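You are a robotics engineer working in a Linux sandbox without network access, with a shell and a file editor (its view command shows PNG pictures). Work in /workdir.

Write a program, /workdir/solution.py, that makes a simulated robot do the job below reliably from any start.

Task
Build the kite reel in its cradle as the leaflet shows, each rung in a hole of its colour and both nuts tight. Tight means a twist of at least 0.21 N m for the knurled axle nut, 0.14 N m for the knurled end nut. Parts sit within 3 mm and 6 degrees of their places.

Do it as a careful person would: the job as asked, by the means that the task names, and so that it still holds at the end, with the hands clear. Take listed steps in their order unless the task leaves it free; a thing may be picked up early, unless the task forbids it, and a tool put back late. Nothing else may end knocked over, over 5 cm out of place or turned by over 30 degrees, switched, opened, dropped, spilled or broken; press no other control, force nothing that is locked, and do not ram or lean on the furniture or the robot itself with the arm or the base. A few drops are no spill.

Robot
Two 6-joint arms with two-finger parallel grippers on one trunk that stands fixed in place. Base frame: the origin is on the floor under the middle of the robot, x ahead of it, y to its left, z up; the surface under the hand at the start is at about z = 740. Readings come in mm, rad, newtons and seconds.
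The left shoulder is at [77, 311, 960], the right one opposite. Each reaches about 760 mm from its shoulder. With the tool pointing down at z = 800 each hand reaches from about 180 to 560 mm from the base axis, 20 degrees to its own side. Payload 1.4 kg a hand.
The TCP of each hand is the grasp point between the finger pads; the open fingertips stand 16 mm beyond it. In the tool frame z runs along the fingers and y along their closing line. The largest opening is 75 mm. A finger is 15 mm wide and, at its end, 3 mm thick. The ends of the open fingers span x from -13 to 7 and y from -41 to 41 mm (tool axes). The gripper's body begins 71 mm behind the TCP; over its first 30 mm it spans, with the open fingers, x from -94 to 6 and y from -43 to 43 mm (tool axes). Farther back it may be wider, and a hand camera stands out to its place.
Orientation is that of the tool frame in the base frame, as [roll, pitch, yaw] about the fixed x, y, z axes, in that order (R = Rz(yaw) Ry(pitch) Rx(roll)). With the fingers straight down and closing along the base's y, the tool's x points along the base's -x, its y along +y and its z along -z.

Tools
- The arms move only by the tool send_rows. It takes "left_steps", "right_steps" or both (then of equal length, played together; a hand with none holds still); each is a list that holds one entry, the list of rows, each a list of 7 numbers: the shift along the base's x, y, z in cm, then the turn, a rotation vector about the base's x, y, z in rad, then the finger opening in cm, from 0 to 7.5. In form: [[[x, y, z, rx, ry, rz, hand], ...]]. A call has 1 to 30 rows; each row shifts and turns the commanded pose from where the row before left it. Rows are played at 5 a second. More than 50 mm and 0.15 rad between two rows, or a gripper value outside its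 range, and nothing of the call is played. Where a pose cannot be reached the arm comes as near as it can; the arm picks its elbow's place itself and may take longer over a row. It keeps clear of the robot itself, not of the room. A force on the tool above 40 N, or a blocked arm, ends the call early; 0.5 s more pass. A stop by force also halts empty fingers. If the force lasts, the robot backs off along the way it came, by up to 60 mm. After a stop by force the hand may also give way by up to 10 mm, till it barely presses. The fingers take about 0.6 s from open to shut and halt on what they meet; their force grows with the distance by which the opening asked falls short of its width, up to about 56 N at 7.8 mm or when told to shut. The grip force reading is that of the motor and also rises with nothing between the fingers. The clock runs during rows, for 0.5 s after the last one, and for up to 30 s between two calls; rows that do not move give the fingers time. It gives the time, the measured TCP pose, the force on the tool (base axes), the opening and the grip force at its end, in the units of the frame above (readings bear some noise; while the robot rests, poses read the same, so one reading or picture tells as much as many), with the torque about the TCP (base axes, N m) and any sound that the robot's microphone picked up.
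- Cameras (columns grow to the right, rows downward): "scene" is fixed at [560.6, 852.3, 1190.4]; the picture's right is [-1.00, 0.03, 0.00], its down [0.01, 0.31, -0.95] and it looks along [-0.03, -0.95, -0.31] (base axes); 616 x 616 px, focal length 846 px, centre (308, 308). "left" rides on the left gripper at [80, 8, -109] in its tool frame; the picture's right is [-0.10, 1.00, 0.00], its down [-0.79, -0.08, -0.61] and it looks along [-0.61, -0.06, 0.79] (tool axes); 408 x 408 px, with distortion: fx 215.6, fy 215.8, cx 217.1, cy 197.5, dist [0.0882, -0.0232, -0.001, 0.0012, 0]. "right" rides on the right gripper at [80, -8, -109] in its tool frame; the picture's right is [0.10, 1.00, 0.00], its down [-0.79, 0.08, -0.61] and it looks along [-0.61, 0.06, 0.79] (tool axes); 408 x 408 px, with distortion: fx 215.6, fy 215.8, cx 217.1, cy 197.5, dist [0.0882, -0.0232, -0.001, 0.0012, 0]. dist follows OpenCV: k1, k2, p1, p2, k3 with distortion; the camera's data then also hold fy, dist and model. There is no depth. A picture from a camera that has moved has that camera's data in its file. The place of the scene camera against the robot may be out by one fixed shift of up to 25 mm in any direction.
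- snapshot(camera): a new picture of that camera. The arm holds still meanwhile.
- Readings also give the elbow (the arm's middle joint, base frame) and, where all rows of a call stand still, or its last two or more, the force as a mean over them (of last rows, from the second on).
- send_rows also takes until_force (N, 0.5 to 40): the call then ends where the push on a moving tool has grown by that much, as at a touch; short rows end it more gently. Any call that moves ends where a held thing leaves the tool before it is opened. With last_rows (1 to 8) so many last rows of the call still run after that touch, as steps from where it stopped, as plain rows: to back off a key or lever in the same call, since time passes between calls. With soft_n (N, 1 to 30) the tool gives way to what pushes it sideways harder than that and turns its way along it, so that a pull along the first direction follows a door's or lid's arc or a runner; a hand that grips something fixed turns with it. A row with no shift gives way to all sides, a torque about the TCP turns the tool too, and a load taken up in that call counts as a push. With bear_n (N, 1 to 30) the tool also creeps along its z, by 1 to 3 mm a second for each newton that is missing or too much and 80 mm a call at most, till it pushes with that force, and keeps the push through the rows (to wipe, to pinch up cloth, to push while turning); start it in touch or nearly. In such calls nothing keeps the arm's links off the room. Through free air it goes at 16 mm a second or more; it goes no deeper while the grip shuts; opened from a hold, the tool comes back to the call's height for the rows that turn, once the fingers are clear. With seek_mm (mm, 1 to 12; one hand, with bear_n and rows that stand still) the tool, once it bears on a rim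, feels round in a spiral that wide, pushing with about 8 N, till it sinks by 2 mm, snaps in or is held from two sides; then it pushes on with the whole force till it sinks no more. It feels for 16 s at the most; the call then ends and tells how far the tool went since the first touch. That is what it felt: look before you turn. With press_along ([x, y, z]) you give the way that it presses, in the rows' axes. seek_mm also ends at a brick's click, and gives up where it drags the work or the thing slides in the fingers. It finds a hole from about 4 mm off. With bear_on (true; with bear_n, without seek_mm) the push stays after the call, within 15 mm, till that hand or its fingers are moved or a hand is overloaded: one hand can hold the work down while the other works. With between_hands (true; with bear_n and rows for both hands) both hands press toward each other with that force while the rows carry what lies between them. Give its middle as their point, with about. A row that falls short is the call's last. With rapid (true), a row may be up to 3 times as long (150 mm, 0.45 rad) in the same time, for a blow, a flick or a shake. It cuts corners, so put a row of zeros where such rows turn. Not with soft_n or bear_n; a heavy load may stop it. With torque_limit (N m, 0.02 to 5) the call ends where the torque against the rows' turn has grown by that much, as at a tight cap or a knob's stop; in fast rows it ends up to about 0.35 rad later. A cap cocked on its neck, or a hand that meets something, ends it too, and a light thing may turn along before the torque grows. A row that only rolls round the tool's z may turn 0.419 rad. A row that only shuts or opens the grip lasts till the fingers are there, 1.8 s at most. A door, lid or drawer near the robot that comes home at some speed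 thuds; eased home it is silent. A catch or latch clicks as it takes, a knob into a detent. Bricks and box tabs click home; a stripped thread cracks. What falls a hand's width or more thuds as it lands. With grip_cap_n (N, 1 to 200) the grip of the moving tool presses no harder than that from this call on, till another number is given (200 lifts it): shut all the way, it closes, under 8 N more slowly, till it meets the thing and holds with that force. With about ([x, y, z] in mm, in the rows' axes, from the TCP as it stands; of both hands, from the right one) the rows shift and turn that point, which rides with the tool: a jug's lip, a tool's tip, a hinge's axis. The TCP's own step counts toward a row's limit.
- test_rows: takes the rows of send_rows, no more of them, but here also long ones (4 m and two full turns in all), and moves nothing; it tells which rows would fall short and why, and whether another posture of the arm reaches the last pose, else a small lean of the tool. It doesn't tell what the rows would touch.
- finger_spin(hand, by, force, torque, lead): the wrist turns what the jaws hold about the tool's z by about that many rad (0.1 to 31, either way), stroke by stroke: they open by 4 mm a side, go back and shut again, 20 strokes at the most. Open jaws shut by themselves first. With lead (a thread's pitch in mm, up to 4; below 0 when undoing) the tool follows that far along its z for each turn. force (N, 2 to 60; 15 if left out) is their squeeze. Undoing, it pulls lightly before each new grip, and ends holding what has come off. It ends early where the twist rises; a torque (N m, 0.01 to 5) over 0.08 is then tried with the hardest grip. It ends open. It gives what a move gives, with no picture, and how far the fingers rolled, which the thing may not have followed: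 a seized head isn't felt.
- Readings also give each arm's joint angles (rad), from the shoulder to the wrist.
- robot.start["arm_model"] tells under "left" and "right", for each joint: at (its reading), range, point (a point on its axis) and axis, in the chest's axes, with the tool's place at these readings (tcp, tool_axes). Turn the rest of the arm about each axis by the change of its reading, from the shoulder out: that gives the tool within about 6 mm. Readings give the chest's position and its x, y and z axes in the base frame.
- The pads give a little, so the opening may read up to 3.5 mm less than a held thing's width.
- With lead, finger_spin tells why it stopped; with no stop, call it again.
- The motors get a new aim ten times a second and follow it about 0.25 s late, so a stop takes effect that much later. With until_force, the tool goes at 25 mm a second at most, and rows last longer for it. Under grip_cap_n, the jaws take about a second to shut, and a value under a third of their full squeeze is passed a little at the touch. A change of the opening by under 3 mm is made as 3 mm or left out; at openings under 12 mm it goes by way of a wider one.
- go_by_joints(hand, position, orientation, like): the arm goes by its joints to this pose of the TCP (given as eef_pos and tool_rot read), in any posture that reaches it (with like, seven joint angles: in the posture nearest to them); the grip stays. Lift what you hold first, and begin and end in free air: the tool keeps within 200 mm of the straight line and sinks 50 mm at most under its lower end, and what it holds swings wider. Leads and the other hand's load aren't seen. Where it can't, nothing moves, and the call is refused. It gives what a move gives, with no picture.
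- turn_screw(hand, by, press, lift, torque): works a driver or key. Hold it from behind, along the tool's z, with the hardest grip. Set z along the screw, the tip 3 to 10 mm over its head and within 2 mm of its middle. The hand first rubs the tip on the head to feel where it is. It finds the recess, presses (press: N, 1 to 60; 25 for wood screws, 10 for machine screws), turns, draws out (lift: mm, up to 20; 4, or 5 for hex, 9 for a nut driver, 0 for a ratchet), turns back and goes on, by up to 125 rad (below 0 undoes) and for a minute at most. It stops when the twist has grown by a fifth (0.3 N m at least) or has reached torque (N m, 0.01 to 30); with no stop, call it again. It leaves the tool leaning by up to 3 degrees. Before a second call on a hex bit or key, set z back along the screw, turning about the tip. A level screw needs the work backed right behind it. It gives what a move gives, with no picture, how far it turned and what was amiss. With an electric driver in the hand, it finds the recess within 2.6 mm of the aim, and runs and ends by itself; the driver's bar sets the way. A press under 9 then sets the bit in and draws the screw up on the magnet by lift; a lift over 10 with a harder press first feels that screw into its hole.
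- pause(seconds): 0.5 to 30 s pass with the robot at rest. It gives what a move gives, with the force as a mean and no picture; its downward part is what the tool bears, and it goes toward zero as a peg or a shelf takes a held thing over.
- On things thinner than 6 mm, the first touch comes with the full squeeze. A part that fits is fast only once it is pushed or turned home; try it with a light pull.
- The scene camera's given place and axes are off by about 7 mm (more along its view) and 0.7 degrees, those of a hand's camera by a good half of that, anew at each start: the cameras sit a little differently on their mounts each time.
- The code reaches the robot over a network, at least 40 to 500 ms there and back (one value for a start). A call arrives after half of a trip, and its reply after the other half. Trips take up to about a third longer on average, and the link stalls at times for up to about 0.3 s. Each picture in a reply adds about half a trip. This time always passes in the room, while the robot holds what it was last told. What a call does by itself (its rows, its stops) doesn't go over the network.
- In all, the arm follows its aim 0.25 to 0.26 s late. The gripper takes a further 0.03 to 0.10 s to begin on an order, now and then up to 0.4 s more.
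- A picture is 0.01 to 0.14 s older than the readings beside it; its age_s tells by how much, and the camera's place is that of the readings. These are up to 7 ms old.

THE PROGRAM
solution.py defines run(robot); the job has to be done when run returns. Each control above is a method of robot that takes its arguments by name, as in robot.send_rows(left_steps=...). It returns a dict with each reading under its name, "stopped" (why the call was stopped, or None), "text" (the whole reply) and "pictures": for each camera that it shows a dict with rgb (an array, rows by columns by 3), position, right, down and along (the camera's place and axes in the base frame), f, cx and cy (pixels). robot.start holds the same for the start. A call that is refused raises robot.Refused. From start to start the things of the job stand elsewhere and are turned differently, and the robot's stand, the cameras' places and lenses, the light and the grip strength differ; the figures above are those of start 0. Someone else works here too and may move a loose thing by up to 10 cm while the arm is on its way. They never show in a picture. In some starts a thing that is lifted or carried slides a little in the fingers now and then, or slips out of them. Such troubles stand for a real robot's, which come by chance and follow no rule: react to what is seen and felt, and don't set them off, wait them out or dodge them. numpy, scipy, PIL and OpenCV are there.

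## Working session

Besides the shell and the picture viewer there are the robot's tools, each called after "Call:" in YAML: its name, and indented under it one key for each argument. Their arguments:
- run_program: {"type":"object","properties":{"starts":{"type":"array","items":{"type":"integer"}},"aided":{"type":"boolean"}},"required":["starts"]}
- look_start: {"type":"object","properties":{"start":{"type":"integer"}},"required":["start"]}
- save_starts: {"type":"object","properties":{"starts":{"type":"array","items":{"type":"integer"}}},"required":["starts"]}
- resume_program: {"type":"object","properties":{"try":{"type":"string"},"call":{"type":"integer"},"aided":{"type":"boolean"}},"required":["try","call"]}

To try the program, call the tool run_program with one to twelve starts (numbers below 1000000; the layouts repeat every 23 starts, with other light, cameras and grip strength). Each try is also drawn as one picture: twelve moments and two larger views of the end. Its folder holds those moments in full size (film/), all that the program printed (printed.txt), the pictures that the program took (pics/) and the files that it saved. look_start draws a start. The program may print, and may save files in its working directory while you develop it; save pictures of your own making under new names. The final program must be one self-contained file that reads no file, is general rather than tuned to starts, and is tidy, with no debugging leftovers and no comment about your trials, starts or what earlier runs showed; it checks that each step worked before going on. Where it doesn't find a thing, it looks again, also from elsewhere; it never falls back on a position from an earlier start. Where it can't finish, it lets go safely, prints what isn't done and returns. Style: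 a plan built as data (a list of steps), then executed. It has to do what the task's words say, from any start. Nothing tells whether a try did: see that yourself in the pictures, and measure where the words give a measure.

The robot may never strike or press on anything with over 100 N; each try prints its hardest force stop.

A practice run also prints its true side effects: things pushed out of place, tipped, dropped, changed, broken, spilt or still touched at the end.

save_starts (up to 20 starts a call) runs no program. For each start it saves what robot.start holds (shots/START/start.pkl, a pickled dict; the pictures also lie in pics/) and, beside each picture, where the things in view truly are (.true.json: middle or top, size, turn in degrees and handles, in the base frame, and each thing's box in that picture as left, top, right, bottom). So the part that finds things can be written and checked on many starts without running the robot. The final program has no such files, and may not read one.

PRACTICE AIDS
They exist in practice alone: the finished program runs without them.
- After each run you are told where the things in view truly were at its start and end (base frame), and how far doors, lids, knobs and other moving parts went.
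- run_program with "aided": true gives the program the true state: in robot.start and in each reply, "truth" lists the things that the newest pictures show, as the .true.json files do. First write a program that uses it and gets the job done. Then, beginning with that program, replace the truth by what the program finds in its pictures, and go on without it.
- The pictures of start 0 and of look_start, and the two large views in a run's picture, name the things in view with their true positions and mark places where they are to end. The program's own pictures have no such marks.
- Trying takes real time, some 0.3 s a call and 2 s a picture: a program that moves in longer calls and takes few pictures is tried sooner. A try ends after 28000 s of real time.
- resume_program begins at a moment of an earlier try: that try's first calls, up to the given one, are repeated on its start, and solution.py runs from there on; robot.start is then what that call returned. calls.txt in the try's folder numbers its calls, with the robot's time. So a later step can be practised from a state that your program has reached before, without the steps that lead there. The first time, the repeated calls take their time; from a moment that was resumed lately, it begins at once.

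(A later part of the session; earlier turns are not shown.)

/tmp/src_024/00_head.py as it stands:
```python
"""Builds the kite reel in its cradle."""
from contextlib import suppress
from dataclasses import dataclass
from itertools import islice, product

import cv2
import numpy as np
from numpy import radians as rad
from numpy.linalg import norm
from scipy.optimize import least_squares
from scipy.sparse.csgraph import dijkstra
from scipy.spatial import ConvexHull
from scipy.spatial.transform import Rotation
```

```bash
cd /workdir; ls; wc -l src/*.py dev/*.py; cat src/00_head.py src/10*.py
```

```text
dev
pics
runs
shots
solution.py
src
start0
tools
    16 src/00_head.py
   151 src/10_geometry.py
   135 src/20_solids.py
    67 src/25_kinds.py
    98 src/30_vision.py
   224 src/35_fit.py
   202 src/40_find.py
   250 src/50_arm.py
   194 src/60_survey.py
   184 src/70_grips.py
   300 src/75_handling.py
    83 src/80_plan.py
    38 src/90_run.py
    17 dev/brief.py
    28 dev/cam.py
    24 dev/e1.py
    27 dev/e2.py
    19 dev/e3.py
    37 dev/e4.py
    17 dev/e5.py
    20 dev/e6.py
    18 dev/e7.py
    17 dev/e8.py
    77 dev/ev.py
    48 dev/exp_common.py
    53 dev/fake.py
    87 dev/fit0.py
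    45 dev/fit1.py
    31 dev/fit2.py
    35 dev/fit3.py
    33 dev/fitfinger.py
    89 dev/harness.py
    47 dev/kin.py
     1 dev/layouts.py
     7 dev/lib.py
    99 dev/mech.py
    64 dev/off.py
    60 dev/off2.py
    10 dev/r1.py
    32 dev/state.py
    34 dev/synth.py
    41 dev/truecradle.py
    43 dev/x1.py
  3102 total
"""Builds the kite reel in its cradle."""
from contextlib import suppress
from copy import copy
from dataclasses import dataclass
from itertools import chain, islice, product

import cv2
import numpy as np
from numpy import radians as rad
from numpy.linalg import norm
from scipy.optimize import least_squares
from scipy.sparse.csgraph import dijkstra
from scipy.spatial import ConvexHull
from scipy.spatial.transform import Rotation


# ----------------------------------------------------------------------------
# Frames (4x4, may be stacked) and the arm's kinematics
# ----------------------------------------------------------------------------
X, Y, Z = 0, 1, 2
SIDE = {"left": 1.0, "right": -1.0}
UPPER_ARM, FOREARM, WRIST, ELBOW_BEND = 264.0, 252.3, 73.9, 0.24
TCP_FROM_WRIST = np.array([44.0, 0.0, 166.4])
JOINT_LOW = np.array([-2.5, -1.535, -0.205, -1.535, -1.535, -2.059])
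JOINT_HIGH = np.array([2.5, 2.059, 2.814, 1.535, 1.535, 2.059])
SWING_BACKLASH = rad(0.09)


def turn(axis, angle):
    angle = np.asarray(angle, float)
    i, j = (axis + 1) % 3, (axis + 2) % 3
    m = np.zeros(angle.shape + (4, 4))
    m[..., axis, axis] = m[..., 3, 3] = 1.0
    m[..., i, i] = m[..., j, j] = np.cos(angle)
    m[..., j, i] = np.sin(angle)
    m[..., i, j] = -m[..., j, i]
    return m


def shift(*xyz):
    """A translation, given as one vector or as x, y, z."""
    v = np.asarray(xyz[0], float) if len(xyz) == 1 else np.stack(np.broadcast_arrays(*xyz), -1)
    m = np.tile(np.eye(4), v.shape[:-1] + (1, 1))
    m[..., :3, 3] = v
    return m


def nudge(six):
    """A small change of pose: three shifts and a rotation vector."""
    m = shift(six[:3])
    m[:3, :3] = cv2.Rodrigues(np.array(six[3:], float))[0]
    return m


def inverse(pose):
    return np.linalg.inv(pose)


def place(pose):
    return pose[..., :3, 3]


def carry(pose, points):
    return points @ np.swapaxes(pose[..., :3, :3], -1, -2) + pose[..., None, :3, 3]


def rotation_between(a, b):
    return Rotation.from_matrix(b[:3, :3] @ a[:3, :3].T).as_rotvec()


def tilt_of(pose):
    return np.arccos(np.clip(pose[2, 2], -1, 1))


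def yaw_of(pose):
    return np.arctan2(pose[1, 0], pose[0, 0])


def unit(v):
    return v / np.maximum(norm(v, axis=-1, keepdims=True), 1e-9)


def circle(radius, z=0.0, count=24):
    a = np.arange(count) * 2 * np.pi / count
    return np.stack([radius * np.cos(a), radius * np.sin(a), np.full(count, float(z))], 1)


def leaning(heading, tilt, roll=0.0):
    """Fingers down, then swung by tilt toward heading, the camera underneath."""
    return turn(Z, heading) @ turn(Y, np.pi - np.asarray(tilt)) @ turn(Z, roll)


def drawn(tool, back, up):
    """The tool drawn back along its fingers and raised."""
    return shift(np.array([0, 0, up]) - back * tool[..., :3, 2]) @ tool


def links(q):
    """Frames of elbow, forearm end, wrist and tool, from the arm's base."""
    q = np.moveaxis(np.asarray(q, float), -1, 0)
    elbow = turn(Z, q[0]) @ shift(20, 0, 0) @ turn(Y, q[1]) @ shift(0, 0, UPPER_ARM)
    forearm = elbow @ turn(Y, q[2]) @ shift(0, 0, FOREARM)
    wrist = forearm @ turn(Y, q[3] + ELBOW_BEND) @ shift(0, 0, WRIST)
    return elbow, forearm, wrist, wrist @ turn(X, q[4]) @ turn(Z, q[5]) @ shift(TCP_FROM_WRIST)


def joints(tool):
    """Joint angles for tool poses given from the arm's base, and the reach to spare."""
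    w = place(tool @ shift(-TCP_FROM_WRIST))
    swing = np.arctan2(w[..., 1], w[..., 0])
    m = turn(Z, -swing) @ tool
    pitch = np.arctan2(m[..., 0, 2], m[..., 2, 2]) % (2 * np.pi)
    out = np.hypot(w[..., 0], w[..., 1]) - 20 - WRIST * np.sin(pitch)
    up = w[..., 2] - WRIST * np.cos(pitch)
    far = np.hypot(out, up)
    bend = np.arccos(np.clip((far**2 - UPPER_ARM**2 - FOREARM**2) / (2 * UPPER_ARM * FOREARM), -1, 1))
    lean = np.arctan2(out, up) - np.arctan2(FOREARM * np.sin(bend), UPPER_ARM + FOREARM * np.cos(bend))
    q = [swing, lean, bend, pitch - lean - bend - ELBOW_BEND,
         -np.arcsin(np.clip(m[..., 1, 2], -1, 1)), np.arctan2(m[..., 1, 0], m[..., 1, 1])]
    return np.stack(q, -1), UPPER_ARM + FOREARM - far


class ArmModel:
    """How the readings of one arm relate to where its tool and camera truly are."""

    # Joint zeros, base shift, camera mount and how much the joints sag.
    EXPECTED = np.r_[rad([0, -0.45, -0.3, 0.5, 0, 0]), np.zeros(9), rad(1)]
    SPREAD = np.r_[rad([1, 0.5, 0.5, 3.5, 2.5, 3.5]), [20, 10, 5], [3, 3, 6], rad([0.35] * 3), rad(0.25)]

    def __init__(self, hand):
        self.read_base = shift(60, 300 * SIDE[hand], 960)
        self.read_mount = np.eye(4)
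        self.wood = USUAL_WOOD
        self.set(self.EXPECTED)

    def set(self, errors):
        self.errors = errors
        self.base = shift(errors[6:9]) @ self.read_base
        self.mount = self.read_mount @ nudge(errors[9:15])

    def joint_error(self, q):
        _, lean, bend, nod, wag, roll = np.moveaxis(q, -1, 0)
        out, down = np.sin(lean + bend + nod + ELBOW_BEND), np.cos(lean + bend + nod + ELBOW_BEND)
        sag = [0 * lean,
               0.44 * np.sin(lean) + 0.27 * np.sin(lean + bend) + 0.09 * out * np.cos(wag),
               0.18 * np.sin(lean + bend) + 0.21 * out * np.cos(wag),
               0.23 * out * np.cos(wag) + 0.50 * down * np.cos(roll),
               0.18 * down * np.sin(wag) - 0.39 * down * np.sin(roll),
               0.57 * down * np.sin(wag) * np.cos(roll) - 0.22 * out * np.sin(roll)]
        return self.errors[:6] + self.errors[15] * np.stack(sag, -1)

    def true_joints(self, read_tool):
        q = joints(inverse(self.read_base) @ read_tool)[0]
        return q + self.joint_error(q)

    def read_tool(self, q):
        return self.read_base @ links(q - self.joint_error(q - self.errors[:6]))[3]

    def tool(self, q):
        return self.base @ links(q)[3]

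    def solve(self, tool, spare=2.0):
        """True joint angles for tool poses, and whether the arm can take them."""
        q, reach = joints(inverse(self.base) @ tool)
        read = q - self.errors[:6]
        inside = (read > JOINT_LOW + 0.05) & (read < JOINT_HIGH - 0.05)
        return q, inside.all(-1) & (reach > spare)
```

```bash
cd /workdir; cat src/20*.py src/30*.py
```

```text
# ----------------------------------------------------------------------------
# Shapes of the kit and of the hands
# ----------------------------------------------------------------------------
BENCH = 740.0
DISC_TOP = BENCH + 52.7
PIN_TOP = BENCH + 110.0
AXLE_SHOULDER = BENCH + 138.0
AXLE_TOP = BENCH + 233.7
HOLE_CIRCLE = 52.0
HOLES = circle(HOLE_CIRCLE, count=8)
HOLE_COLOURS = ["red", "green"] * 4


class Solid:
    """A convex body, kept as its corners and its faces."""

    def __init__(self, corners, faces=None):
        self.corners = np.asarray(corners, float)
        self.faces = np.unique(ConvexHull(self.corners).equations.round(6), axis=0) if faces is None else faces

    def at(self, pose):
        return Solid(carry(pose, self.corners), self.faces @ inverse(pose))

    def distance(self, points):
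        return (points @ self.faces[:, :3].T + self.faces[:, 3]).max(-1)

    def hides(self, points, eye, margin):
        """Which points lie behind this body, grown by margin, as seen from eye."""
        start = self.faces[:, :3] @ eye + self.faces[:, 3] - margin
        rate = (points - eye) @ self.faces[:, :3].T
        share = -start / np.where(np.abs(rate) < 1e-9, 1e-9, rate)
        enter = np.where(rate < 0, share, 0).max(-1)
        leave = np.where(rate < 0, 1, share).min(-1)
        return enter < np.minimum(leave, 1)


@dataclass
class Drum:
    """A round piece of a thing, about the thing's z; flat where low equals high, not looked for without paint."""
    radius: float
    low: float
    high: float
    paint: str
    centre: tuple = (0.0, 0.0, 0.0)

    def __post_init__(self):
        self.middle = np.add(self.centre, [0, 0, (self.low + self.high) / 2])
        ends = [circle(self.radius, z, 12) + self.centre for z in (self.low, self.high)]
        self.solid = Solid(np.vstack(ends)) if self.high > self.low else None

    def skin(self, step=6.0):
        """Points all over the side and the ends."""
        rings = [(self.radius, z) for z in np.linspace(self.low, self.high, int((self.high - self.low) / step) + 2)]
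        rings += [(r, z) for r in np.arange(self.radius - 1.5 * step, 2, -1.5 * step) for z in (self.low, self.high)]
        return np.vstack([circle(r, z, int(6.3 * r / step) + 2) for r, z in rings]) + self.centre

    def shows_outline(self, eye, pixel):
        return self.paint and (self.solid or self.radius * unit(eye - self.middle)[2] > 1.2 * pixel)

    def outline(self, eye, step):
        """Points along the outline as seen from eye, and the outline's direction there."""
        eye = eye - self.centre
        facing = np.arctan2(eye[1], eye[0])
        half = np.arccos(min(self.radius / norm(eye[:2]), 1.0))
        points, along = [], []
        for z, side in ((self.high, 1), (self.low, -1))[:2 if self.solid else 1]:
            first, last = (half, 2 * np.pi - half) if (eye[2] - z) * side > 0 else (-half, half)
            first, last = (first, last) if self.solid else (0, 2 * np.pi)
            a = facing + spread(first, last, min(step / self.radius, 0.5))
            points.append(np.c_[self.radius * np.cos(a), self.radius * np.sin(a), 0 * a + z])
            along.append(np.c_[-np.sin(a), np.cos(a), 0 * a])
        for a in (facing - half, facing + half) if self.solid else ():
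            z = spread(self.low, self.high, step)
            points.append(np.c_[0 * z + self.radius * np.cos(a), 0 * z + self.radius * np.sin(a), z])
            along.append(np.tile([0.0, 0.0, 1.0], (len(z), 1)))
        return np.vstack(points) + self.centre, np.vstack(along)


class Wire:
    """An outline given as a chain of points round a middle."""
    solid = None

    def __init__(self, chain, middle, paint):
        self.chain, self.middle, self.paint = np.asarray(chain, float), np.asarray(middle, float), paint

    def shows_outline(self, eye, pixel):
        return True

    def outline(self, eye, step):
        pieces = [(a + np.outer(spread(0, 1, 0.5 * step / norm(b - a)), b - a), unit(b - a))
                  for a, b in zip(self.chain, self.chain[1:])]
        return np.vstack([p for p, _ in pieces]), np.vstack([0 * p + along for p, along in pieces])


def spread(first, last, step):
    count = max(1, int(round((last - first) / step)))
    return first + (np.arange(count) + 0.5) * (last - first) / count


def slab(profile, half_width, middle=0.0):
    """A solid from its (x, z) profile in the tool frame."""
    return Solid([(x, middle + y, z) for x, z in profile for y in (-half_width, half_width)])


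FINGER = Solid([(x, y, z) for x, z, thick in ((7.3, 14.8, 3), (-5, 16, 3), (-13, 12, 4), (7.3, -16, 10), (7.3, -46, 21),
                                              (7.3, -71, 25), (-92, -71, 25)) for y in (0, thick)])
PALM = slab([(6, -71), (-94, -71), (-94, -101), (6, -101)], 44)
MOTOR = slab([(-12, -101), (-76, -101), (-76, -200), (-12, -200)], 33)
CAMERA = {hand: slab([(100.5, -123), (88, -105), (70, -118), (83, -136)], 13, 8 * s) for hand, s in SIDE.items()}
CAMERA_ROD = {hand: slab([(86, -112), (86, -128), (-14, -152), (-14, -134)], 8, 6 * s) for hand, s in SIDE.items()}
CAMERA_SQUINT = rad(52.4)


def hand_solids(hand, gap):
    """The two fingers, then the rest of the hand, in the tool frame."""
    finger = FINGER.at(shift(0, gap / 2, 0))
    return [finger, finger.at(np.diag([1.0, -1, 1, 1])), PALM, MOTOR, CAMERA[hand], CAMERA_ROD[hand]]


FINGER_EDGE = np.array([(-26, 0, -14.5), (-12, 0, 6.2), (-2.8, 0, 15.4), (7.3, 0.15, 14.8), (7.3, 2.57, 14.8),
                        (7.3, 3.95, 8), (7.3, 5.9, -4), (7.3, 9.45, -18)])


def finger_edges(gap):
    """The ends of both fingers as their own camera sees them, in the tool frame."""
    return [Wire((FINGER_EDGE + [0, gap / 2, 0]) * [1, s, 1], (3, s * (gap / 2 + 1.5), -5), "dark") for s in (1, -1)]


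RINGS = [Drum(11.0, 0, 0, colour, hole) for hole, colour in zip(HOLES, HOLE_COLOURS)]
DISC = Drum(75.0, -40, 0, None)
AXLE = [Drum(2.87, 97, AXLE_TOP - DISC_TOP, "metal")]
SLEEVED_AXLE = [Drum(2.87, 169, AXLE_TOP - DISC_TOP, "metal"), Drum(13.6, 95.8, 164.8, "black")]
REEL_POINTS = np.vstack([DISC.skin(9), Drum(4.0, 0, AXLE_TOP - DISC_TOP, None).skin(5)])


# ----------------------------------------------------------------------------
# Pictures
# ----------------------------------------------------------------------------
# Bounds on log green, log red/green and log blue/green, all against the wood of the bottom cheek, and their softness.
PAINTS = {
    "red": ((-2.4, 0.4, 0.3), (0.40, 3.0, 0.22), (-0.25, 0.45, 0.15)),
    "green": ((-1.8, 0.4, 0.3), (-3.0, -0.36, 0.18), (-0.7, 0.10, 0.12)),
    "blue": ((-2.2, 0.4, 0.3), (-3.0, -0.35, 0.15), (0.60, 3.0, 0.20)),
    "yellow": ((-0.8, 1.2, 0.5), (-0.12, 0.15, 0.10), (-3.0, -0.55, 0.35)),
    "brass": ((-1.6, 0.8, 0.5), (-0.05, 0.30, 0.10), (-3.0, -0.35, 0.25)),
    "pale": ((-0.6, 0.8, 0.5), (-0.08, 0.06, 0.07), (-0.25, 0.00, 0.11)),
    "steel": ((-0.8, 0.8, 0.6), (-0.27, -0.13, 0.08), (0.28, 0.50, 0.10)),
    "metal": ((-1.5, 0.8, 0.6), (-0.27, -0.08, 0.08), (0.20, 0.50, 0.12)),
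    "nylon": ((0.1, 1.4, 0.8), (-0.27, -0.13, 0.08), (0.28, 0.50, 0.10)),
    "black": ((-3.0, -0.70, 0.35), (-0.30, -0.09, 0.08), (0.25, 0.60, 0.10)),
    "dark": ((-4.0, -0.70, 0.80), (-3.0, 3.0, 1.0), (-3.0, 3.0, 1.0)),
    "board": ((-1.6, -0.40, 0.20), (0.06, 0.35, 0.06), (0.0, 0.30, 0.10)),
}
SHINY = ("steel", "brass")
USUAL_WOOD = np.array([130.0, 100.0, 63.5])


def lookup(image, pixels):
    flat = pixels.reshape(-1, 2).astype(np.float32)
    rows = np.resize(flat, (len(flat) // 1024 + 1, 1024, 2))
    found = cv2.remap(image, rows, None, cv2.INTER_LINEAR, borderMode=cv2.BORDER_REPLICATE)
    return found.reshape((-1,) + image.shape[2:])[:len(flat)].reshape(pixels.shape[:-1] + image.shape[2:])


def camera_pose(picture):
    pose = shift(picture["position"])
    axes = np.array([picture["right"], picture["down"], picture["along"]], float).T
    pose[:3, :3] = Rotation.from_matrix(axes).as_matrix()
    return pose


class View:
    """One picture of a hand's camera."""

    def __init__(self, picture, model, hand, gap, slack):
        self.model, self.hand, self.gap, self.slack = model, hand, gap, slack
        self.colour = cv2.GaussianBlur(np.asarray(picture["rgb"], np.float32), (0, 0), 0.7)
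        self.focal = np.array([picture["f"], picture["fy"]])
        self.middle = np.array([picture["cx"], picture["cy"]])
        self.lens = np.array(picture["dist"], float)
        self.read_camera = camera_pose(picture)
        self.locate()

    def locate(self):
        self.q = self.model.true_joints(self.read_camera @ inverse(self.model.read_mount)) + self.slack
        self.tool = self.model.tool(self.q)
        self.camera = self.tool @ self.model.mount
        self.own_hand = [solid.at(self.tool) for solid in hand_solids(self.hand, self.gap)[:4]]
        self.paints = {}

    def project(self, points, camera=None):
        camera = self.camera if camera is None else camera
        local = (points - place(camera)) @ camera[:3, :3]
        flat = local[..., :2] / np.maximum(local[..., 2:], 1e-3)
        k1, k2, p1, p2, k3 = self.lens
        x, y = flat[..., 0], flat[..., 1]
        r2 = np.minimum(x * x + y * y, 2.6)
        gain = 1 + r2 * (k1 + r2 * (k2 + r2 * k3))
        bent = [x * gain + 2 * p1 * x * y + p2 * (r2 + 2 * x * x), y * gain + 2 * p2 * x * y + p1 * (r2 + 2 * y * y)]
        return np.stack(bent, -1) * self.focal + self.middle

    def on_level(self, pixels, z):
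        """Where the pixels' rays meet the level z."""
        flat = cv2.undistortPoints(((pixels - self.middle) / self.focal)[:, None], np.eye(3), self.lens)[:, 0]
        rays = np.c_[flat, np.ones(len(flat))] @ self.camera[:3, :3].T
        return place(self.camera) + rays * (z - self.camera[2, 3]) / np.minimum(rays[:, 2:], -1e-3)

    def inside(self, pixels, border=3):
        return ((pixels > border) & (pixels < np.array(self.colour.shape[1::-1]) - 1 - border)).all(-1)

    def shows(self, points, screens=()):
        """Which points lie in the picture and are hidden neither by the hand nor by the screens."""
        ahead = carry(inverse(self.camera), points)
        seen = (ahead[:, 2] > 0.55 * norm(ahead, axis=-1)) & self.inside(self.project(points))
        for solid in self.own_hand + list(screens):
            seen[seen] = ~solid.hides(points[seen], place(self.camera), 1.0)
        return seen

    def paint(self, name):
        """How much each pixel looks like that paint, from 0 to 1."""
        if name not in self.paints:
            red, green, blue = np.moveaxis(np.log(self.colour / self.model.wood.astype(np.float32) + 0.06), -1, 0)
            self.paints[name] = np.prod([np.clip(1 - np.maximum(low - value, value - high) / soft, 0, 1) for value, (low, high, soft)
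                                         in zip((green, red - green, blue - green), PAINTS[name])], axis=0)
        return self.paints[name]

    def edge_strength(self, pixels, outward, paint):
        """The contrast across each pixel, and how much it looks like the border of that paint, which may mirror others."""
        contrast = norm(lookup(self.colour, pixels + 0.7 * outward) - lookup(self.colour, pixels - 0.7 * outward), axis=-1)
        within, without = (lookup(self.paint(paint), pixels + s * outward) for s in (-1.7, 1.7))
        return contrast, contrast / (contrast + 8) * np.maximum(within - 0.6 * without, 0.25 * (paint in SHINY))
```

```bash
cd /workdir; cat src/25*.py src/35*.py src/40*.py
```

```text
@dataclass(eq=False)
class Kind:
    """A kind of part, about its middle, and the ways to grip it, the liked ones first.

    Tilts are the fingers' angle to the part's axis, bites how far they reach down from its top,
    and leads how far the axis lies ahead of the TCP."""
    name: str
    drums: list
    width: float
    height: float
    rests: tuple
    squeeze: float
    tilts: tuple
    bites: tuple
    leads: tuple
    turns: int = 72
    reversible: bool = True

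    def __post_init__(self):
        self.radius = max(drum.radius for drum in self.drums)
        self.paint = self.drums[0].paint
        self.skin = np.vstack([drum.skin() for drum in self.drums if drum.solid])


def bore(radius, z, centre=(0.0, 0.0, 0.0)):
    return Drum(radius, z, z, "dark", centre)


def rung(colour):
    drums = [Drum(6.9, -24.3, 24.3, colour), Drum(3.9, 24.3, 33, "pale"), Drum(3.9, -33, -24.3, "pale")]
    return Kind(colour + " rung", drums, 13.5, 67, (8,), 42, (58, 52, 64, 70), (29,), (2, 7, 11.5))


def washer(name, drums, height, squeeze):
    return Kind(name, drums, 2 * drums[0].radius, height, (15, 8, 0), squeeze, (52, 56, 46, 60), (8, 5.5, 3.5), (7,))


RUNGS = {colour: rung(colour) for colour in ("red", "green")}
HUB = Kind("hub tube", [Drum(10.8, -24.6, 24.6, "pale")], 21.5, 50, (0, 8), 20, (59, 63, 67, 71), (29, 21, 14), (3, 7, 11))
CHEEK = Kind("top cheek", [Drum(15.4, -2, 11.3, "blue"), Drum(75, -11.5, -2, None), Drum(70.3, -2, -2, "blue"),
                           *(bore(3.9, -2, hole) for hole in HOLES)],
             30.5, 23, (0,), 50, (56, 53, 59, 61), (9, 6.5), (6,), turns=8, reversible=False)
STEEL = washer("steel washer", [Drum(13.8, -1.3, 1.3, "steel"), bore(3.9, 1.3)], 4, 20)
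NYLON = washer("nylon washer", [Drum(10.7, -1.7, 1.7, "nylon"), bore(3.1, 1.7)], 4, 16)
GUARD = washer("finger guard", [Drum(25.7, -2.3, 2.3, "yellow")], 5, 20)
SLEEVE = Kind("rubber sleeve", [Drum(13.6, -34.5, 34.5, "black")], 26.5, 70, (0, 8), 15,
              (60, 65, 70, 75), (45, 32, 21, 14), (4, 8, 12))
AXLE_NUT = Kind("axle nut", [Drum(14.6, -4.5, 6.2, "brass"), Drum(8.5, -7, -4.5, None), bore(4, 6.2)], 29, 14, (0, 8), 28,
                (52, 55, 46, 58), (10, 7.5, 5), (7,))
END_NUT = Kind("end nut", [Drum(13.5, -9, 7, "red")], 26.5, 19, (0, 8), 22, (52, 55, 46, 58), (15, 12, 9.5), (7,), reversible=False)
KIT = {CHEEK: 1, GUARD: 1, SLEEVE: 1, RUNGS["red"]: 4, RUNGS["green"]: 4, AXLE_NUT: 1, END_NUT: 1, HUB: 1, NYLON: 1, STEEL: 1}


@dataclass(eq=False)
class Part:
    """One part of the kit and where it was last seen."""
    kind: Kind
    pose: np.ndarray
    fitted: bool = False

    def solids(self, pose=None):
        return [drum.solid.at(self.pose if pose is None else pose) for drum in self.kind.drums if drum.solid]

    def points(self):
        return carry(self.pose, self.kind.skin)


# ----------------------------------------------------------------------------
# Fitting the outlines of known things to pictures
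# ----------------------------------------------------------------------------
JOINT_PLAY = rad([0.06, 0.04, 0.04, 0.06, 0.12, 0.12])


class Trace:
    """The outline of a thing in one view, as far as it is not hidden."""

    def __init__(self, view, drums, pose, screens=(), step_px=2.5):
        self.view = view
        eye = carry(inverse(pose), place(view.camera)[None])[0]
        points, outward, paints = [np.zeros((0, 3))], [np.zeros((0, 2))], []
        for drum in drums:
            pixel = norm(eye - drum.middle) / view.focal[0]
            if not drum.shows_outline(eye, pixel):
                continue
            local, along = drum.outline(eye, step_px * pixel)
            world = carry(pose, local)
            pixels = view.project(world)
            across = unit(view.project(carry(pose, local + 0.1 * along)) - pixels) @ [[0, 1], [-1, 0]]
            across *= np.sign((across * (pixels - view.project(carry(pose, drum.middle[None])))).sum(1))[:, None]
            seen = view.inside(pixels) if isinstance(drum, Wire) else view.shows(world, screens)
            for other in drums:
                if other is not drum and other.solid:
                    seen &= ~other.solid.hides(local, eye, -0.3)
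            points.append(local[seen])
            outward.append(across[seen])
            paints += [drum.paint] * seen.sum()
        self.points, self.outward, self.paints = np.vstack(points), np.vstack(outward), np.array(paints)
        self.edges, self.weight = np.zeros((len(paints), 2)), np.zeros(len(paints))

    def strength(self, pixels):
        """Contrast and border likeness for pixels shaped (..., points, 2)."""
        contrast, score = np.zeros((2,) + pixels.shape[:-1])
        for paint in set(self.paints):
            mine = self.paints == paint
            contrast[..., mine], score[..., mine] = self.view.edge_strength(pixels[..., mine, :], self.outward[mine], paint)
        return contrast, score * self.view.inside(pixels)

    def best_slide(self, pixels, reach):
        """The shift in the picture that lays the outline best on what is seen."""
        steps = np.arange(-reach, reach + 0.1)
        slides = np.stack(np.meshgrid(steps, steps), -1).reshape(-1, 1, 2)
        score = self.strength(pixels + slides)[1].sum(-1) * (1 - 0.2 * (slides[:, 0] ** 2).sum(-1) / reach**2)
        return slides[score.argmax()]

    def snap(self, pixels, reach):
        """Finds the edge next to each outline point, to a fraction of a pixel."""
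        steps = np.arange(-reach - 1, reach + 1.1, 0.5)
        contrast, score = self.strength(pixels + steps[:, None, None] * self.outward)
        before, here, after = contrast[:-2], contrast[1:-1], contrast[2:]
        score = score[1:-1] * ((here >= before) & (here > after)) / (1 + 0.5 * (steps[1:-1, None] / reach) ** 2)
        best = score.argmax(0), np.arange(len(pixels))
        offset = 0.25 * (before - after)[best] / np.minimum((before - 2 * here + after)[best], -1e-6)
        self.edges = pixels + (steps[1:-1][best[0]] + np.clip(offset, -0.5, 0.5))[:, None] * self.outward
        self.weight = np.clip(4 * score[best] - 0.2, 0, 1)

    def misfit(self, pixels):
        return ((pixels - self.edges) * self.outward).sum(-1)


def ring_blobs(view):
    """Middles of the red and green patches of a picture, with 0 for red and 1 for green."""
    blobs = []
    for kind, paint in enumerate(("red", "green")):
        mask = (view.paint(paint) > 0.5).astype(np.uint8)
        for contour in cv2.findContours(mask, cv2.RETR_EXTERNAL, cv2.CHAIN_APPROX_NONE)[0]:
            m = cv2.moments(cv2.convexHull(contour))
            if 15 < m["m00"] < 2500:
                blobs.append((m["m10"] / m["m00"], m["m01"] / m["m00"], kind))
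    return np.array(blobs).reshape(-1, 3)


def guess_disc(view):
    """The pose of the bottom cheek from its wreath of coloured rings, or None."""
    blobs = ring_blobs(view)
    if len(blobs) < 5:
        return None
    spots = view.on_level(blobs[:, :2], DISC_TOP) @ [1, 1j, 0]
    holes = HOLES @ [1, 1j, 0]
    wrong = 99 * (np.arange(8)[:, None] % 2 != blobs[:, 2])
    best = (3.5, None, None, None)
    for i, j in np.argwhere(np.abs(spots[:, None] - spots) < 125):
        first = int(blobs[i, 2])
        for second in range(first + 1, first + 4):
            scale = (spots[j] - spots[i]) / (holes[second] - holes[first])
            if second % 2 == blobs[j, 2] and 0.8 < abs(scale) < 1.25:
                wreath = spots[i] + scale * (holes - holes[first])
                miss = np.abs(wreath[:, None] - spots) + wrong
                score = np.maximum(1 - miss.min(1) / 12, 0).sum()
                if score > best[0]:
                    best = (score, miss, wreath.mean(), np.angle(scale))
    _, miss, middle, yaw = best
    if miss is None:
        return None
    rough = shift(middle.real, middle.imag, DISC_TOP) @ turn(Z, yaw)
    hit = miss.min(1) < 10
    seen = blobs[miss.argmin(1)[hit], :2]
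    fitted = least_squares(lambda x: np.r_[(view.project(carry(rough @ nudge(x), HOLES[hit])) - seen).ravel(), 5 * x[3:]],
                           np.zeros(6), loss="soft_l1")
    return rough @ nudge(fitted.x)


def lay_on(view, drums, pose, slide=0):
    """The pose at which an outline lies on the edges of one view, or None if it finds too few."""
    for reach in (3, 2, 1.5):
        trace = Trace(view, drums, pose)
        if len(trace.points) < 40:
            return None
        pixels = view.project(carry(pose, trace.points))
        trace.snap(pixels + (trace.best_slide(pixels, slide) if slide else 0), reach)
        scale, slide = np.array([10, 10, 10, 0.1, 0.1, 0.1]), 0

        def misfit(x):
            return np.r_[trace.weight * trace.misfit(view.project(carry(pose @ nudge(x * scale), trace.points))), 0.2 * x]

        fitted = least_squares(misfit, least_squares(misfit, np.zeros(6)).x, loss="cauchy", f_scale=0.4)
        pose = pose @ nudge(fitted.x * scale)
    return pose if np.mean((trace.weight > 0.5) & (np.abs(fitted.fun[:-6]) < 0.6)) > 0.6 else None


def sight_disc(view):
    """The pose of the bottom cheek as this one view shows it, or None."""
    pose = guess_disc(view)
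    return None if pose is None else lay_on(view, RINGS, pose)


def sight_fingers(view):
    """The two fingertips in the tool frame, and their pixels; None if they don't stand out."""
    edges = finger_edges(view.gap)
    poses = [lay_on(view, [edge], view.tool, slide=22) for edge in edges]
    if any(pose is None for pose in poses):
        return None
    tips = np.array([edge.chain[3] for edge in edges])
    return tips, np.vstack([view.project(carry(pose, tip[None])) for pose, tip in zip(poses, tips)])


def calibrate(model, disc, rings, tips, loose):
    """Fits an arm's errors to (view, pixels) of the rings and (view, points, pixels) of its fingertips.

    Returns the disc's pose, refitted if it is loose, and how far the rings of each view remain off, in pixels."""
    read = np.array([view.read_camera for view, _ in rings]) @ inverse(model.read_mount)
    count, slack = len(model.SPREAD), np.array([view.slack for view, _ in rings])

    def moved(x):
        return disc @ shift(100 * x[-3] * loose, 100 * x[-2] * loose, 0) @ turn(Z, 0.3 * x[-1] * loose)

    def misfit(x):
        model.set(model.EXPECTED + x[:count] * model.SPREAD)
        cameras = model.tool(model.true_joints(read) + slack + x[count:-3].reshape(-1, 6) * JOINT_PLAY) @ model.mount
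        holes = carry(moved(x), HOLES)
        off = [view.project(holes, camera) - pixels for (view, pixels), camera in zip(rings, cameras)]
        off += [view.project(points, model.mount) - pixels for view, points, pixels in tips]
        return np.r_[np.concatenate(off).ravel() / 0.2, x]

    start = np.r_[(model.errors - model.EXPECTED) / model.SPREAD, np.zeros(6 * len(rings) + 3)]
    fitted = least_squares(misfit, start, method="lm").x
    return moved(fitted), misfit(fitted)[:16 * len(rings)].reshape(-1, 16).std(1) * 0.2


@dataclass
class Subject:
    """A thing to be fitted, how far its pose may be off, what may hide it, and how many pixels to search in each view."""
    drums: list
    pose: np.ndarray
    spread: np.ndarray
    screens: list = ()
    search: tuple = (6,)
    support: list = ()

    @property
    def solids(self):
        return [drum.solid.at(self.pose) for drum in self.drums if drum.solid]


def leeway(across, along, tilt, spin=1e-3):
    return np.diag([across, across, along, *rad([tilt, tilt, spin])])


CAMERA_PLAY = np.r_[1.0, 1.0, 1.0, rad([0.17] * 3)]


def fit_poses(views, subjects, anchored=True):
    """Moves the subjects until their outlines lie on the edges of all views.

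    If anchored, the first view sets the frame; the other cameras may be off a little. Each subject's
    support becomes, for each view, the number of outline points that show and the share that found an edge."""
    starts, count = [subject.pose for subject in subjects], 6 * len(subjects)
    x = np.zeros(count + 6 * len(views))

    def poses(x):
        cameras = [view.camera @ nudge(off * CAMERA_PLAY * (k > 0 or not anchored))
                   for k, (view, off) in enumerate(zip(views, x[count:].reshape(-1, 6)))]
        return [start @ nudge(s.spread @ off) for s, start, off in zip(subjects, starts, x.reshape(-1, 6))], cameras

    def outlines(x):
        things, cameras = poses(x)
        return [trace.view.project(carry(things[i], trace.points), cameras[k]) for i, k, trace in traces]

    def misfit(x):
        off = [trace.weight * trace.misfit(pixels) for (_, _, trace), pixels in zip(traces, outlines(x))]
        return np.concatenate(off + [np.zeros(0)])

    for reach in (2.5, 2.0, 1.5):
        traces = [(i, k, Trace(view, s.drums, s.pose, [*s.screens, *(b for o in subjects if o is not s for b in o.solids)]))
                  for i, s in enumerate(subjects) for k, view in enumerate(views)]
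        traces = [entry for entry in traces if len(entry[2].points) > 5]
        for (i, k, trace), pixels in zip(traces, outlines(x)):
            search = np.resize(subjects[i].search, len(views))[k] * (reach > 2)
            trace.snap(pixels + (trace.best_slide(pixels, search) if search else 0), reach)
        for softness in (20.0, 1.2, 0.6) if reach > 2 else (0.6, 0.5):
            off = misfit(x)
            slopes = np.stack([(misfit(x + 1e-3 * step) - off) / 1e-3 for step in np.eye(len(x))], -1)
            weighted = slopes.T / (1 + (off / softness) ** 2)
            x = x - np.linalg.solve(weighted @ slopes + 0.5 * np.eye(len(x)), weighted @ off + 0.5 * x)
        for subject, pose in zip(subjects, poses(x)[0]):
            subject.pose = pose
    for subject in subjects:
        subject.support = np.zeros((len(views), 2))
    for (i, k, trace), pixels in zip(traces, outlines(x)):
        subjects[i].support[k] = len(pixels), np.mean(trace.weight / (1 + (trace.misfit(pixels) / 0.9) ** 4))


# ----------------------------------------------------------------------------
# Finding parts
# ----------------------------------------------------------------------------
def lowest(kind, pose):
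    """How far a part reaches below its middle."""
    return kind.height / 2 * abs(pose[2, 2]) + kind.drums[0].radius * np.sin(tilt_of(pose))


def patches(view, kind, level):
    """For each patch of the kind's paint and size: where it lies on that level, and the way it stretches."""
    painted, light = view.paint(kind.paint) > 0.5, view.colour[..., 1] / view.model.wood[1]
    masks = [cv2.morphologyEx(mask.astype(np.uint8), cv2.MORPH_OPEN, np.ones((3, 3), np.uint8))
             for mask in [painted] + [painted & (light > floor) for floor in (0.75, 1.0) if kind is HUB]]
    body, found = kind.drums[0], []
    sizes = np.array([np.pi * body.radius**2, 2 * body.radius * (body.high - body.low)])
    for contour in (c for mask in masks for c in cv2.findContours(mask, cv2.RETR_LIST, cv2.CHAIN_APPROX_NONE)[0]):
        if 8 < len(contour) < 700:
            rim = view.on_level(contour[:, 0].astype(float), level)[:, :2]
            m = cv2.moments(cv2.convexHull(rim.astype(np.float32)))
            spot = np.array([m["m10"], m["m01"], level * m["m00"]]) / max(m["m00"], 1e-6)
            steep = -unit(spot - place(view.camera))[2]
            if steep > 0.25 and 0.3 * sizes.min() < m["m00"] * steep < 1.6 * sizes.sum():
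                found.append((*spot, 0.5 * np.arctan2(2 * m["mu11"], m["mu20"] - m["mu02"])))
    return found


def guesses(kind, views, level, wanted):
    """Spots at which views show a patch, the best attested first, each with the way the patch stretches."""
    found = [(*patch, k) for k, view in enumerate(views) for patch in patches(view, kind, level) if wanted(np.array(patch[:3]))]
    found = np.array(found).reshape(-1, 5)
    near = norm(found[:, None, :2] - found[:, :2], axis=-1) < 6 + 0.1 * kind.height + 0.2 * kind.drums[0].radius
    onlookers = 3 + sum(view.shows(found[:, :3]) & (unit(place(view.camera) - found[:, :3])[:, 2] > 0.4) for view in views)
    while near.any():
        votes = np.array([len(set(found[row, 4])) for row in near])
        group = near[(votes * (votes > 1) / onlookers).argmax()].copy()
        if votes.max() < 2:
            return
        yield found[group, :3].mean(0), np.angle(np.exp(2j * found[group, 3]).sum()) / 2
        near[group], near[:, group] = False, False


def best_views(views, kind, pose, screens, count):
    """Near views that show most of a part, taken from places well apart."""
    points = carry(pose, kind.skin[::max(1, len(kind.skin) // 24)])
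    rays = np.array([place(pose) - place(view.camera) for view in views])
    merit = np.array([view.shows(points, screens).mean() ** 2 for view in views]) * (1 - 2 * unit(rays)[:, 2]) / norm(rays, axis=1)
    chosen = []
    while len(chosen) < count and merit.max() > 3e-4:
        chosen.append(views[merit.argmax()])
        merit *= np.clip(norm(unit(rays) - unit(rays[merit.argmax()]), axis=1) / 0.4, 0, 1) ** 0.5
    return chosen


def agreement(subject):
    """The share of a fitted outline that found an edge, each view counting by the root of its points."""
    weight = np.sqrt(subject.support[:, 0])
    return weight @ subject.support[:, 1] / (weight.sum() + 1.5)


def turned_to_holes(pose, views):
    """The top cheek's pose, spun so that its holes lie on the darkest spots."""
    spins = pose @ turn(Z, rad(np.arange(0, 45, 1.5)))
    holes = carry(spins, HOLES - [0, 0, 2])
    light = sum(lookup(view.colour, view.project(holes)).sum((1, 2)) for view in views)
    return spins[light.argmin()]


def examine(kind, poses, views, screens):
    """Fits a part from each of the poses; returns the best agreement and the part, or 0 and None."""
    views = best_views(views, kind, poses[0], screens, 4)
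    best = (0.0, None)
    for pose in poses if views else ():
        subject = Subject(kind.drums, pose, leeway(4, 3, 8 if kind.height < 20 else 4), screens)
        fit_poses(views, [subject], anchored=False)
        if kind is CHEEK:
            subject = Subject(kind.drums, turned_to_holes(subject.pose, views), leeway(2, 2, 2, 2), screens, (0,))
            fit_poses(views, [subject], anchored=False)
        best = max(best, (agreement(subject), Part(kind, subject.pose)), key=lambda entry: entry[0])
        if best[0] < 0.25 and tilt_of(pose) < 0.1:
            break
    return best


def bedded(part):
    """The part, put exactly upright on one of its usual levels if it is nearly so."""
    foot = part.pose[2, 3] - part.kind.height / 2
    level = BENCH + min(part.kind.rests, key=lambda rest: abs(BENCH + rest - foot))
    if tilt_of(part.pose) < rad(9) and abs(level - foot) < 4 + part.kind.height / 20:
        part.pose = shift(*place(part.pose)[:2], level + part.kind.height / 2) @ turn(Z, yaw_of(part.pose))
    return part


def stances(kind):
    """For each way a part may lie: the level of its middle and its turns for a patch that stretches along x."""
    leans = [shift(0, 0, 4) @ turn(Z, a) @ turn(Y, rad(28)) for a in rad(np.arange(0, 360, 60)) if kind in (AXLE_NUT, END_NUT)]
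    for rest in kind.rests:
        yield BENCH + rest + kind.height / 2, [np.eye(4)] + leans
    if kind.height > 0.45 * kind.width and kind is not CHEEK:
        headings = (0, 90) if kind.reversible else (0, 90, 180, 270)
        yield BENCH + kind.radius, [turn(Z, a) @ turn(Y, np.pi / 2) for a in rad(headings)]


def apart(a, b):
    """Whether two parts can both be there."""
    return norm(place(a.pose) - place(b.pose)) > 0.8 * (a.kind.radius + b.kind.radius) * (1 - 0.5 * tilt_of(a.pose) / np.pi)


def find(kind, count, views, wanted, screens, known):
    """Up to that many parts of a kind that the views agree on, the surest first. Known poses are tried before others."""
    found, sure = [], 0.45 if kind.height > 60 or kind is CHEEK else 0.62
    least = sure if kind in (STEEL, NYLON) else 0.7 * sure
    tries = ([shift(spot) @ turn(Z, stretch) @ pose for pose in turns] for level, turns in stances(kind)
             for spot, stretch in islice(guesses(kind, views, level, wanted), 3 * count + 6))
    for poses in chain(([pose] for pose in known), tries):
        score, part = examine(kind, poses, views, screens)
        if score > least and wanted(place(part.pose)) and part.pose[2, 3] - lowest(kind, part.pose) > BENCH - 5:
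            rivals = [entry for entry in found if not apart(part, entry[1])]
            if all(score > other for other, _ in rivals):
                found = sorted([entry for entry in found if entry not in rivals] + [(score, part)], key=lambda entry: -entry[0])
        if sum(score > sure for score, _ in found) >= count:
            break
    return [bedded(part) for _, part in found[:count]]


# ----------------------------------------------------------------------------
# The bench from above
# ----------------------------------------------------------------------------
CELL = 4.0
GRID = shift(*np.meshgrid(np.arange(200, 950, CELL), np.arange(-520, 760, CELL), indexing="ij"), BENCH + 8)[..., :3, 3]
CRADLE_HALF = 89.0
WORK_RADIUS = 480.0


def blot(radius):
    return cv2.getStructuringElement(cv2.MORPH_ELLIPSE, (2 * int(radius / CELL) + 1,) * 2)


class BenchMap:
    """Where the boards lie and where the bench is bare. Boards far from the reel belong to another job."""

    def __init__(self, views, disc):
        total = np.zeros(GRID.shape[:2] + (5,))
        for view in views:
            seen = view.shows(GRID.reshape(-1, 3)).reshape(GRID.shape[:2])
            rays = place(view.camera) - GRID[seen]
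            layers = np.dstack([view.colour / view.model.wood, view.paint("board")]).astype(np.float32)
            values = np.c_[lookup(layers, view.project(GRID[seen])), np.ones(len(rays))]
            total[seen] += values * (rays[:, 2] ** 3 / norm(rays, axis=1) ** 5)[:, None]
        mean = total[..., :4] / np.maximum(total[..., 4:], 1e-12)
        local = carry(inverse(disc), GRID)[..., :2]
        cradle = np.abs(local).max(-1) < CRADLE_HALF
        mask = ((mean[..., 3] > 0.22) & (np.abs(local).max(-1) > CRADLE_HALF + 6)).astype(np.uint8)
        self.ours, self.theirs = np.zeros((2,) + cradle.shape, np.uint8)
        contours, nesting = cv2.findContours(mask, cv2.RETR_CCOMP, cv2.CHAIN_APPROX_NONE)
        cv2.fillPoly(mask, [c for c, inner in zip(contours, nesting[0, :, 3] >= 0) if inner and cv2.contourArea(c) * CELL**2 < 3500], 1)
        mask = cv2.morphologyEx(mask, cv2.MORPH_OPEN, np.ones((5, 5), np.uint8))
        for contour in cv2.findContours(mask, cv2.RETR_EXTERNAL, cv2.CHAIN_APPROX_NONE)[0]:
            column, row = contour[:, 0].mean(0).astype(int)
            if min(cv2.minAreaRect(contour)[1]) * CELL > 32:
                cv2.fillPoly(self.ours if norm(local[row, column]) < 400 else self.theirs, [cv2.convexHull(contour)], 1)
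        self.cradle, self.reel = cradle, place(disc)
        shade = np.log(mean[..., :3] + 0.06)
        shade -= np.median(shade[(norm(local, axis=-1) < 250) & ~cradle & (self.ours == 0)], axis=0)
        self.bare = (np.abs(shade[..., 1]) < 0.45) & (np.abs(shade - shade[..., 1:2]).max(-1) < 0.14)

    def note_under(self, parts):
        """The bench is bare under loose parts and their shadows."""
        for part in parts:
            self.bare |= norm((GRID - place(part.pose))[..., :2], axis=-1) < part.kind.radius + 12 + 0.15 * part.kind.height

    def room(self, parts):
        """For each cell of the grid, how far the bare bench round the cradle reaches from it."""
        _, areas = cv2.connectedComponents((self.bare & ~self.cradle & (self.ours + self.theirs == 0)).astype(np.uint8))
        beside = areas[cv2.dilate(self.cradle.astype(np.uint8), blot(40)) > 0]
        room = CELL * cv2.distanceTransform(np.isin(areas, beside[beside > 0]).astype(np.uint8), cv2.DIST_L2, 5)
        for part in parts:
            extent = max(part.kind.radius, part.kind.height / 2 * np.sin(tilt_of(part.pose)))
            room = np.minimum(room, norm((GRID - place(part.pose))[..., :2], axis=-1) - extent)
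        return room

    def wanted(self, spot):
        """Whether a part of this job can lie there."""
        row, column = np.clip(np.round((spot - GRID[0, 0])[:2] / CELL).astype(int), 0, np.array(GRID.shape[:2]) - 1)
        return 60 < norm((spot - self.reel)[:2]) < WORK_RADIUS and not self.theirs[row, column]

    def points(self, parts):
        """Obstacles: our boards with room for pegs and sockets except round flat parts, and what stands on the others."""
        def dots(mask, every):
            inner = cv2.erode(mask, blot(4)) > 0
            inner[::every, ::every] = False
            return GRID[(mask > 0) & ~inner]

        boards = dots(self.ours, 2)
        near_flat = np.zeros(len(boards), bool)
        for part in (part for part in parts if part.kind.height < 20):
            near_flat |= norm((boards - place(part.pose))[:, :2], axis=-1) < part.kind.radius + 31
        others = dots(self.theirs, 4)[::2]
        behind = others[others[:, 0] > self.reel[0]]
        return np.vstack([boards, boards[~near_flat] + [0, 0, 17], dots(self.cradle.astype(np.uint8), 3) + [0, 0, 5],
                          *(others + [0, 0, z] for z in range(0, 100, 18)), *(behind[::2] + [0, 0, z] for z in range(115, 420, 30))])
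```

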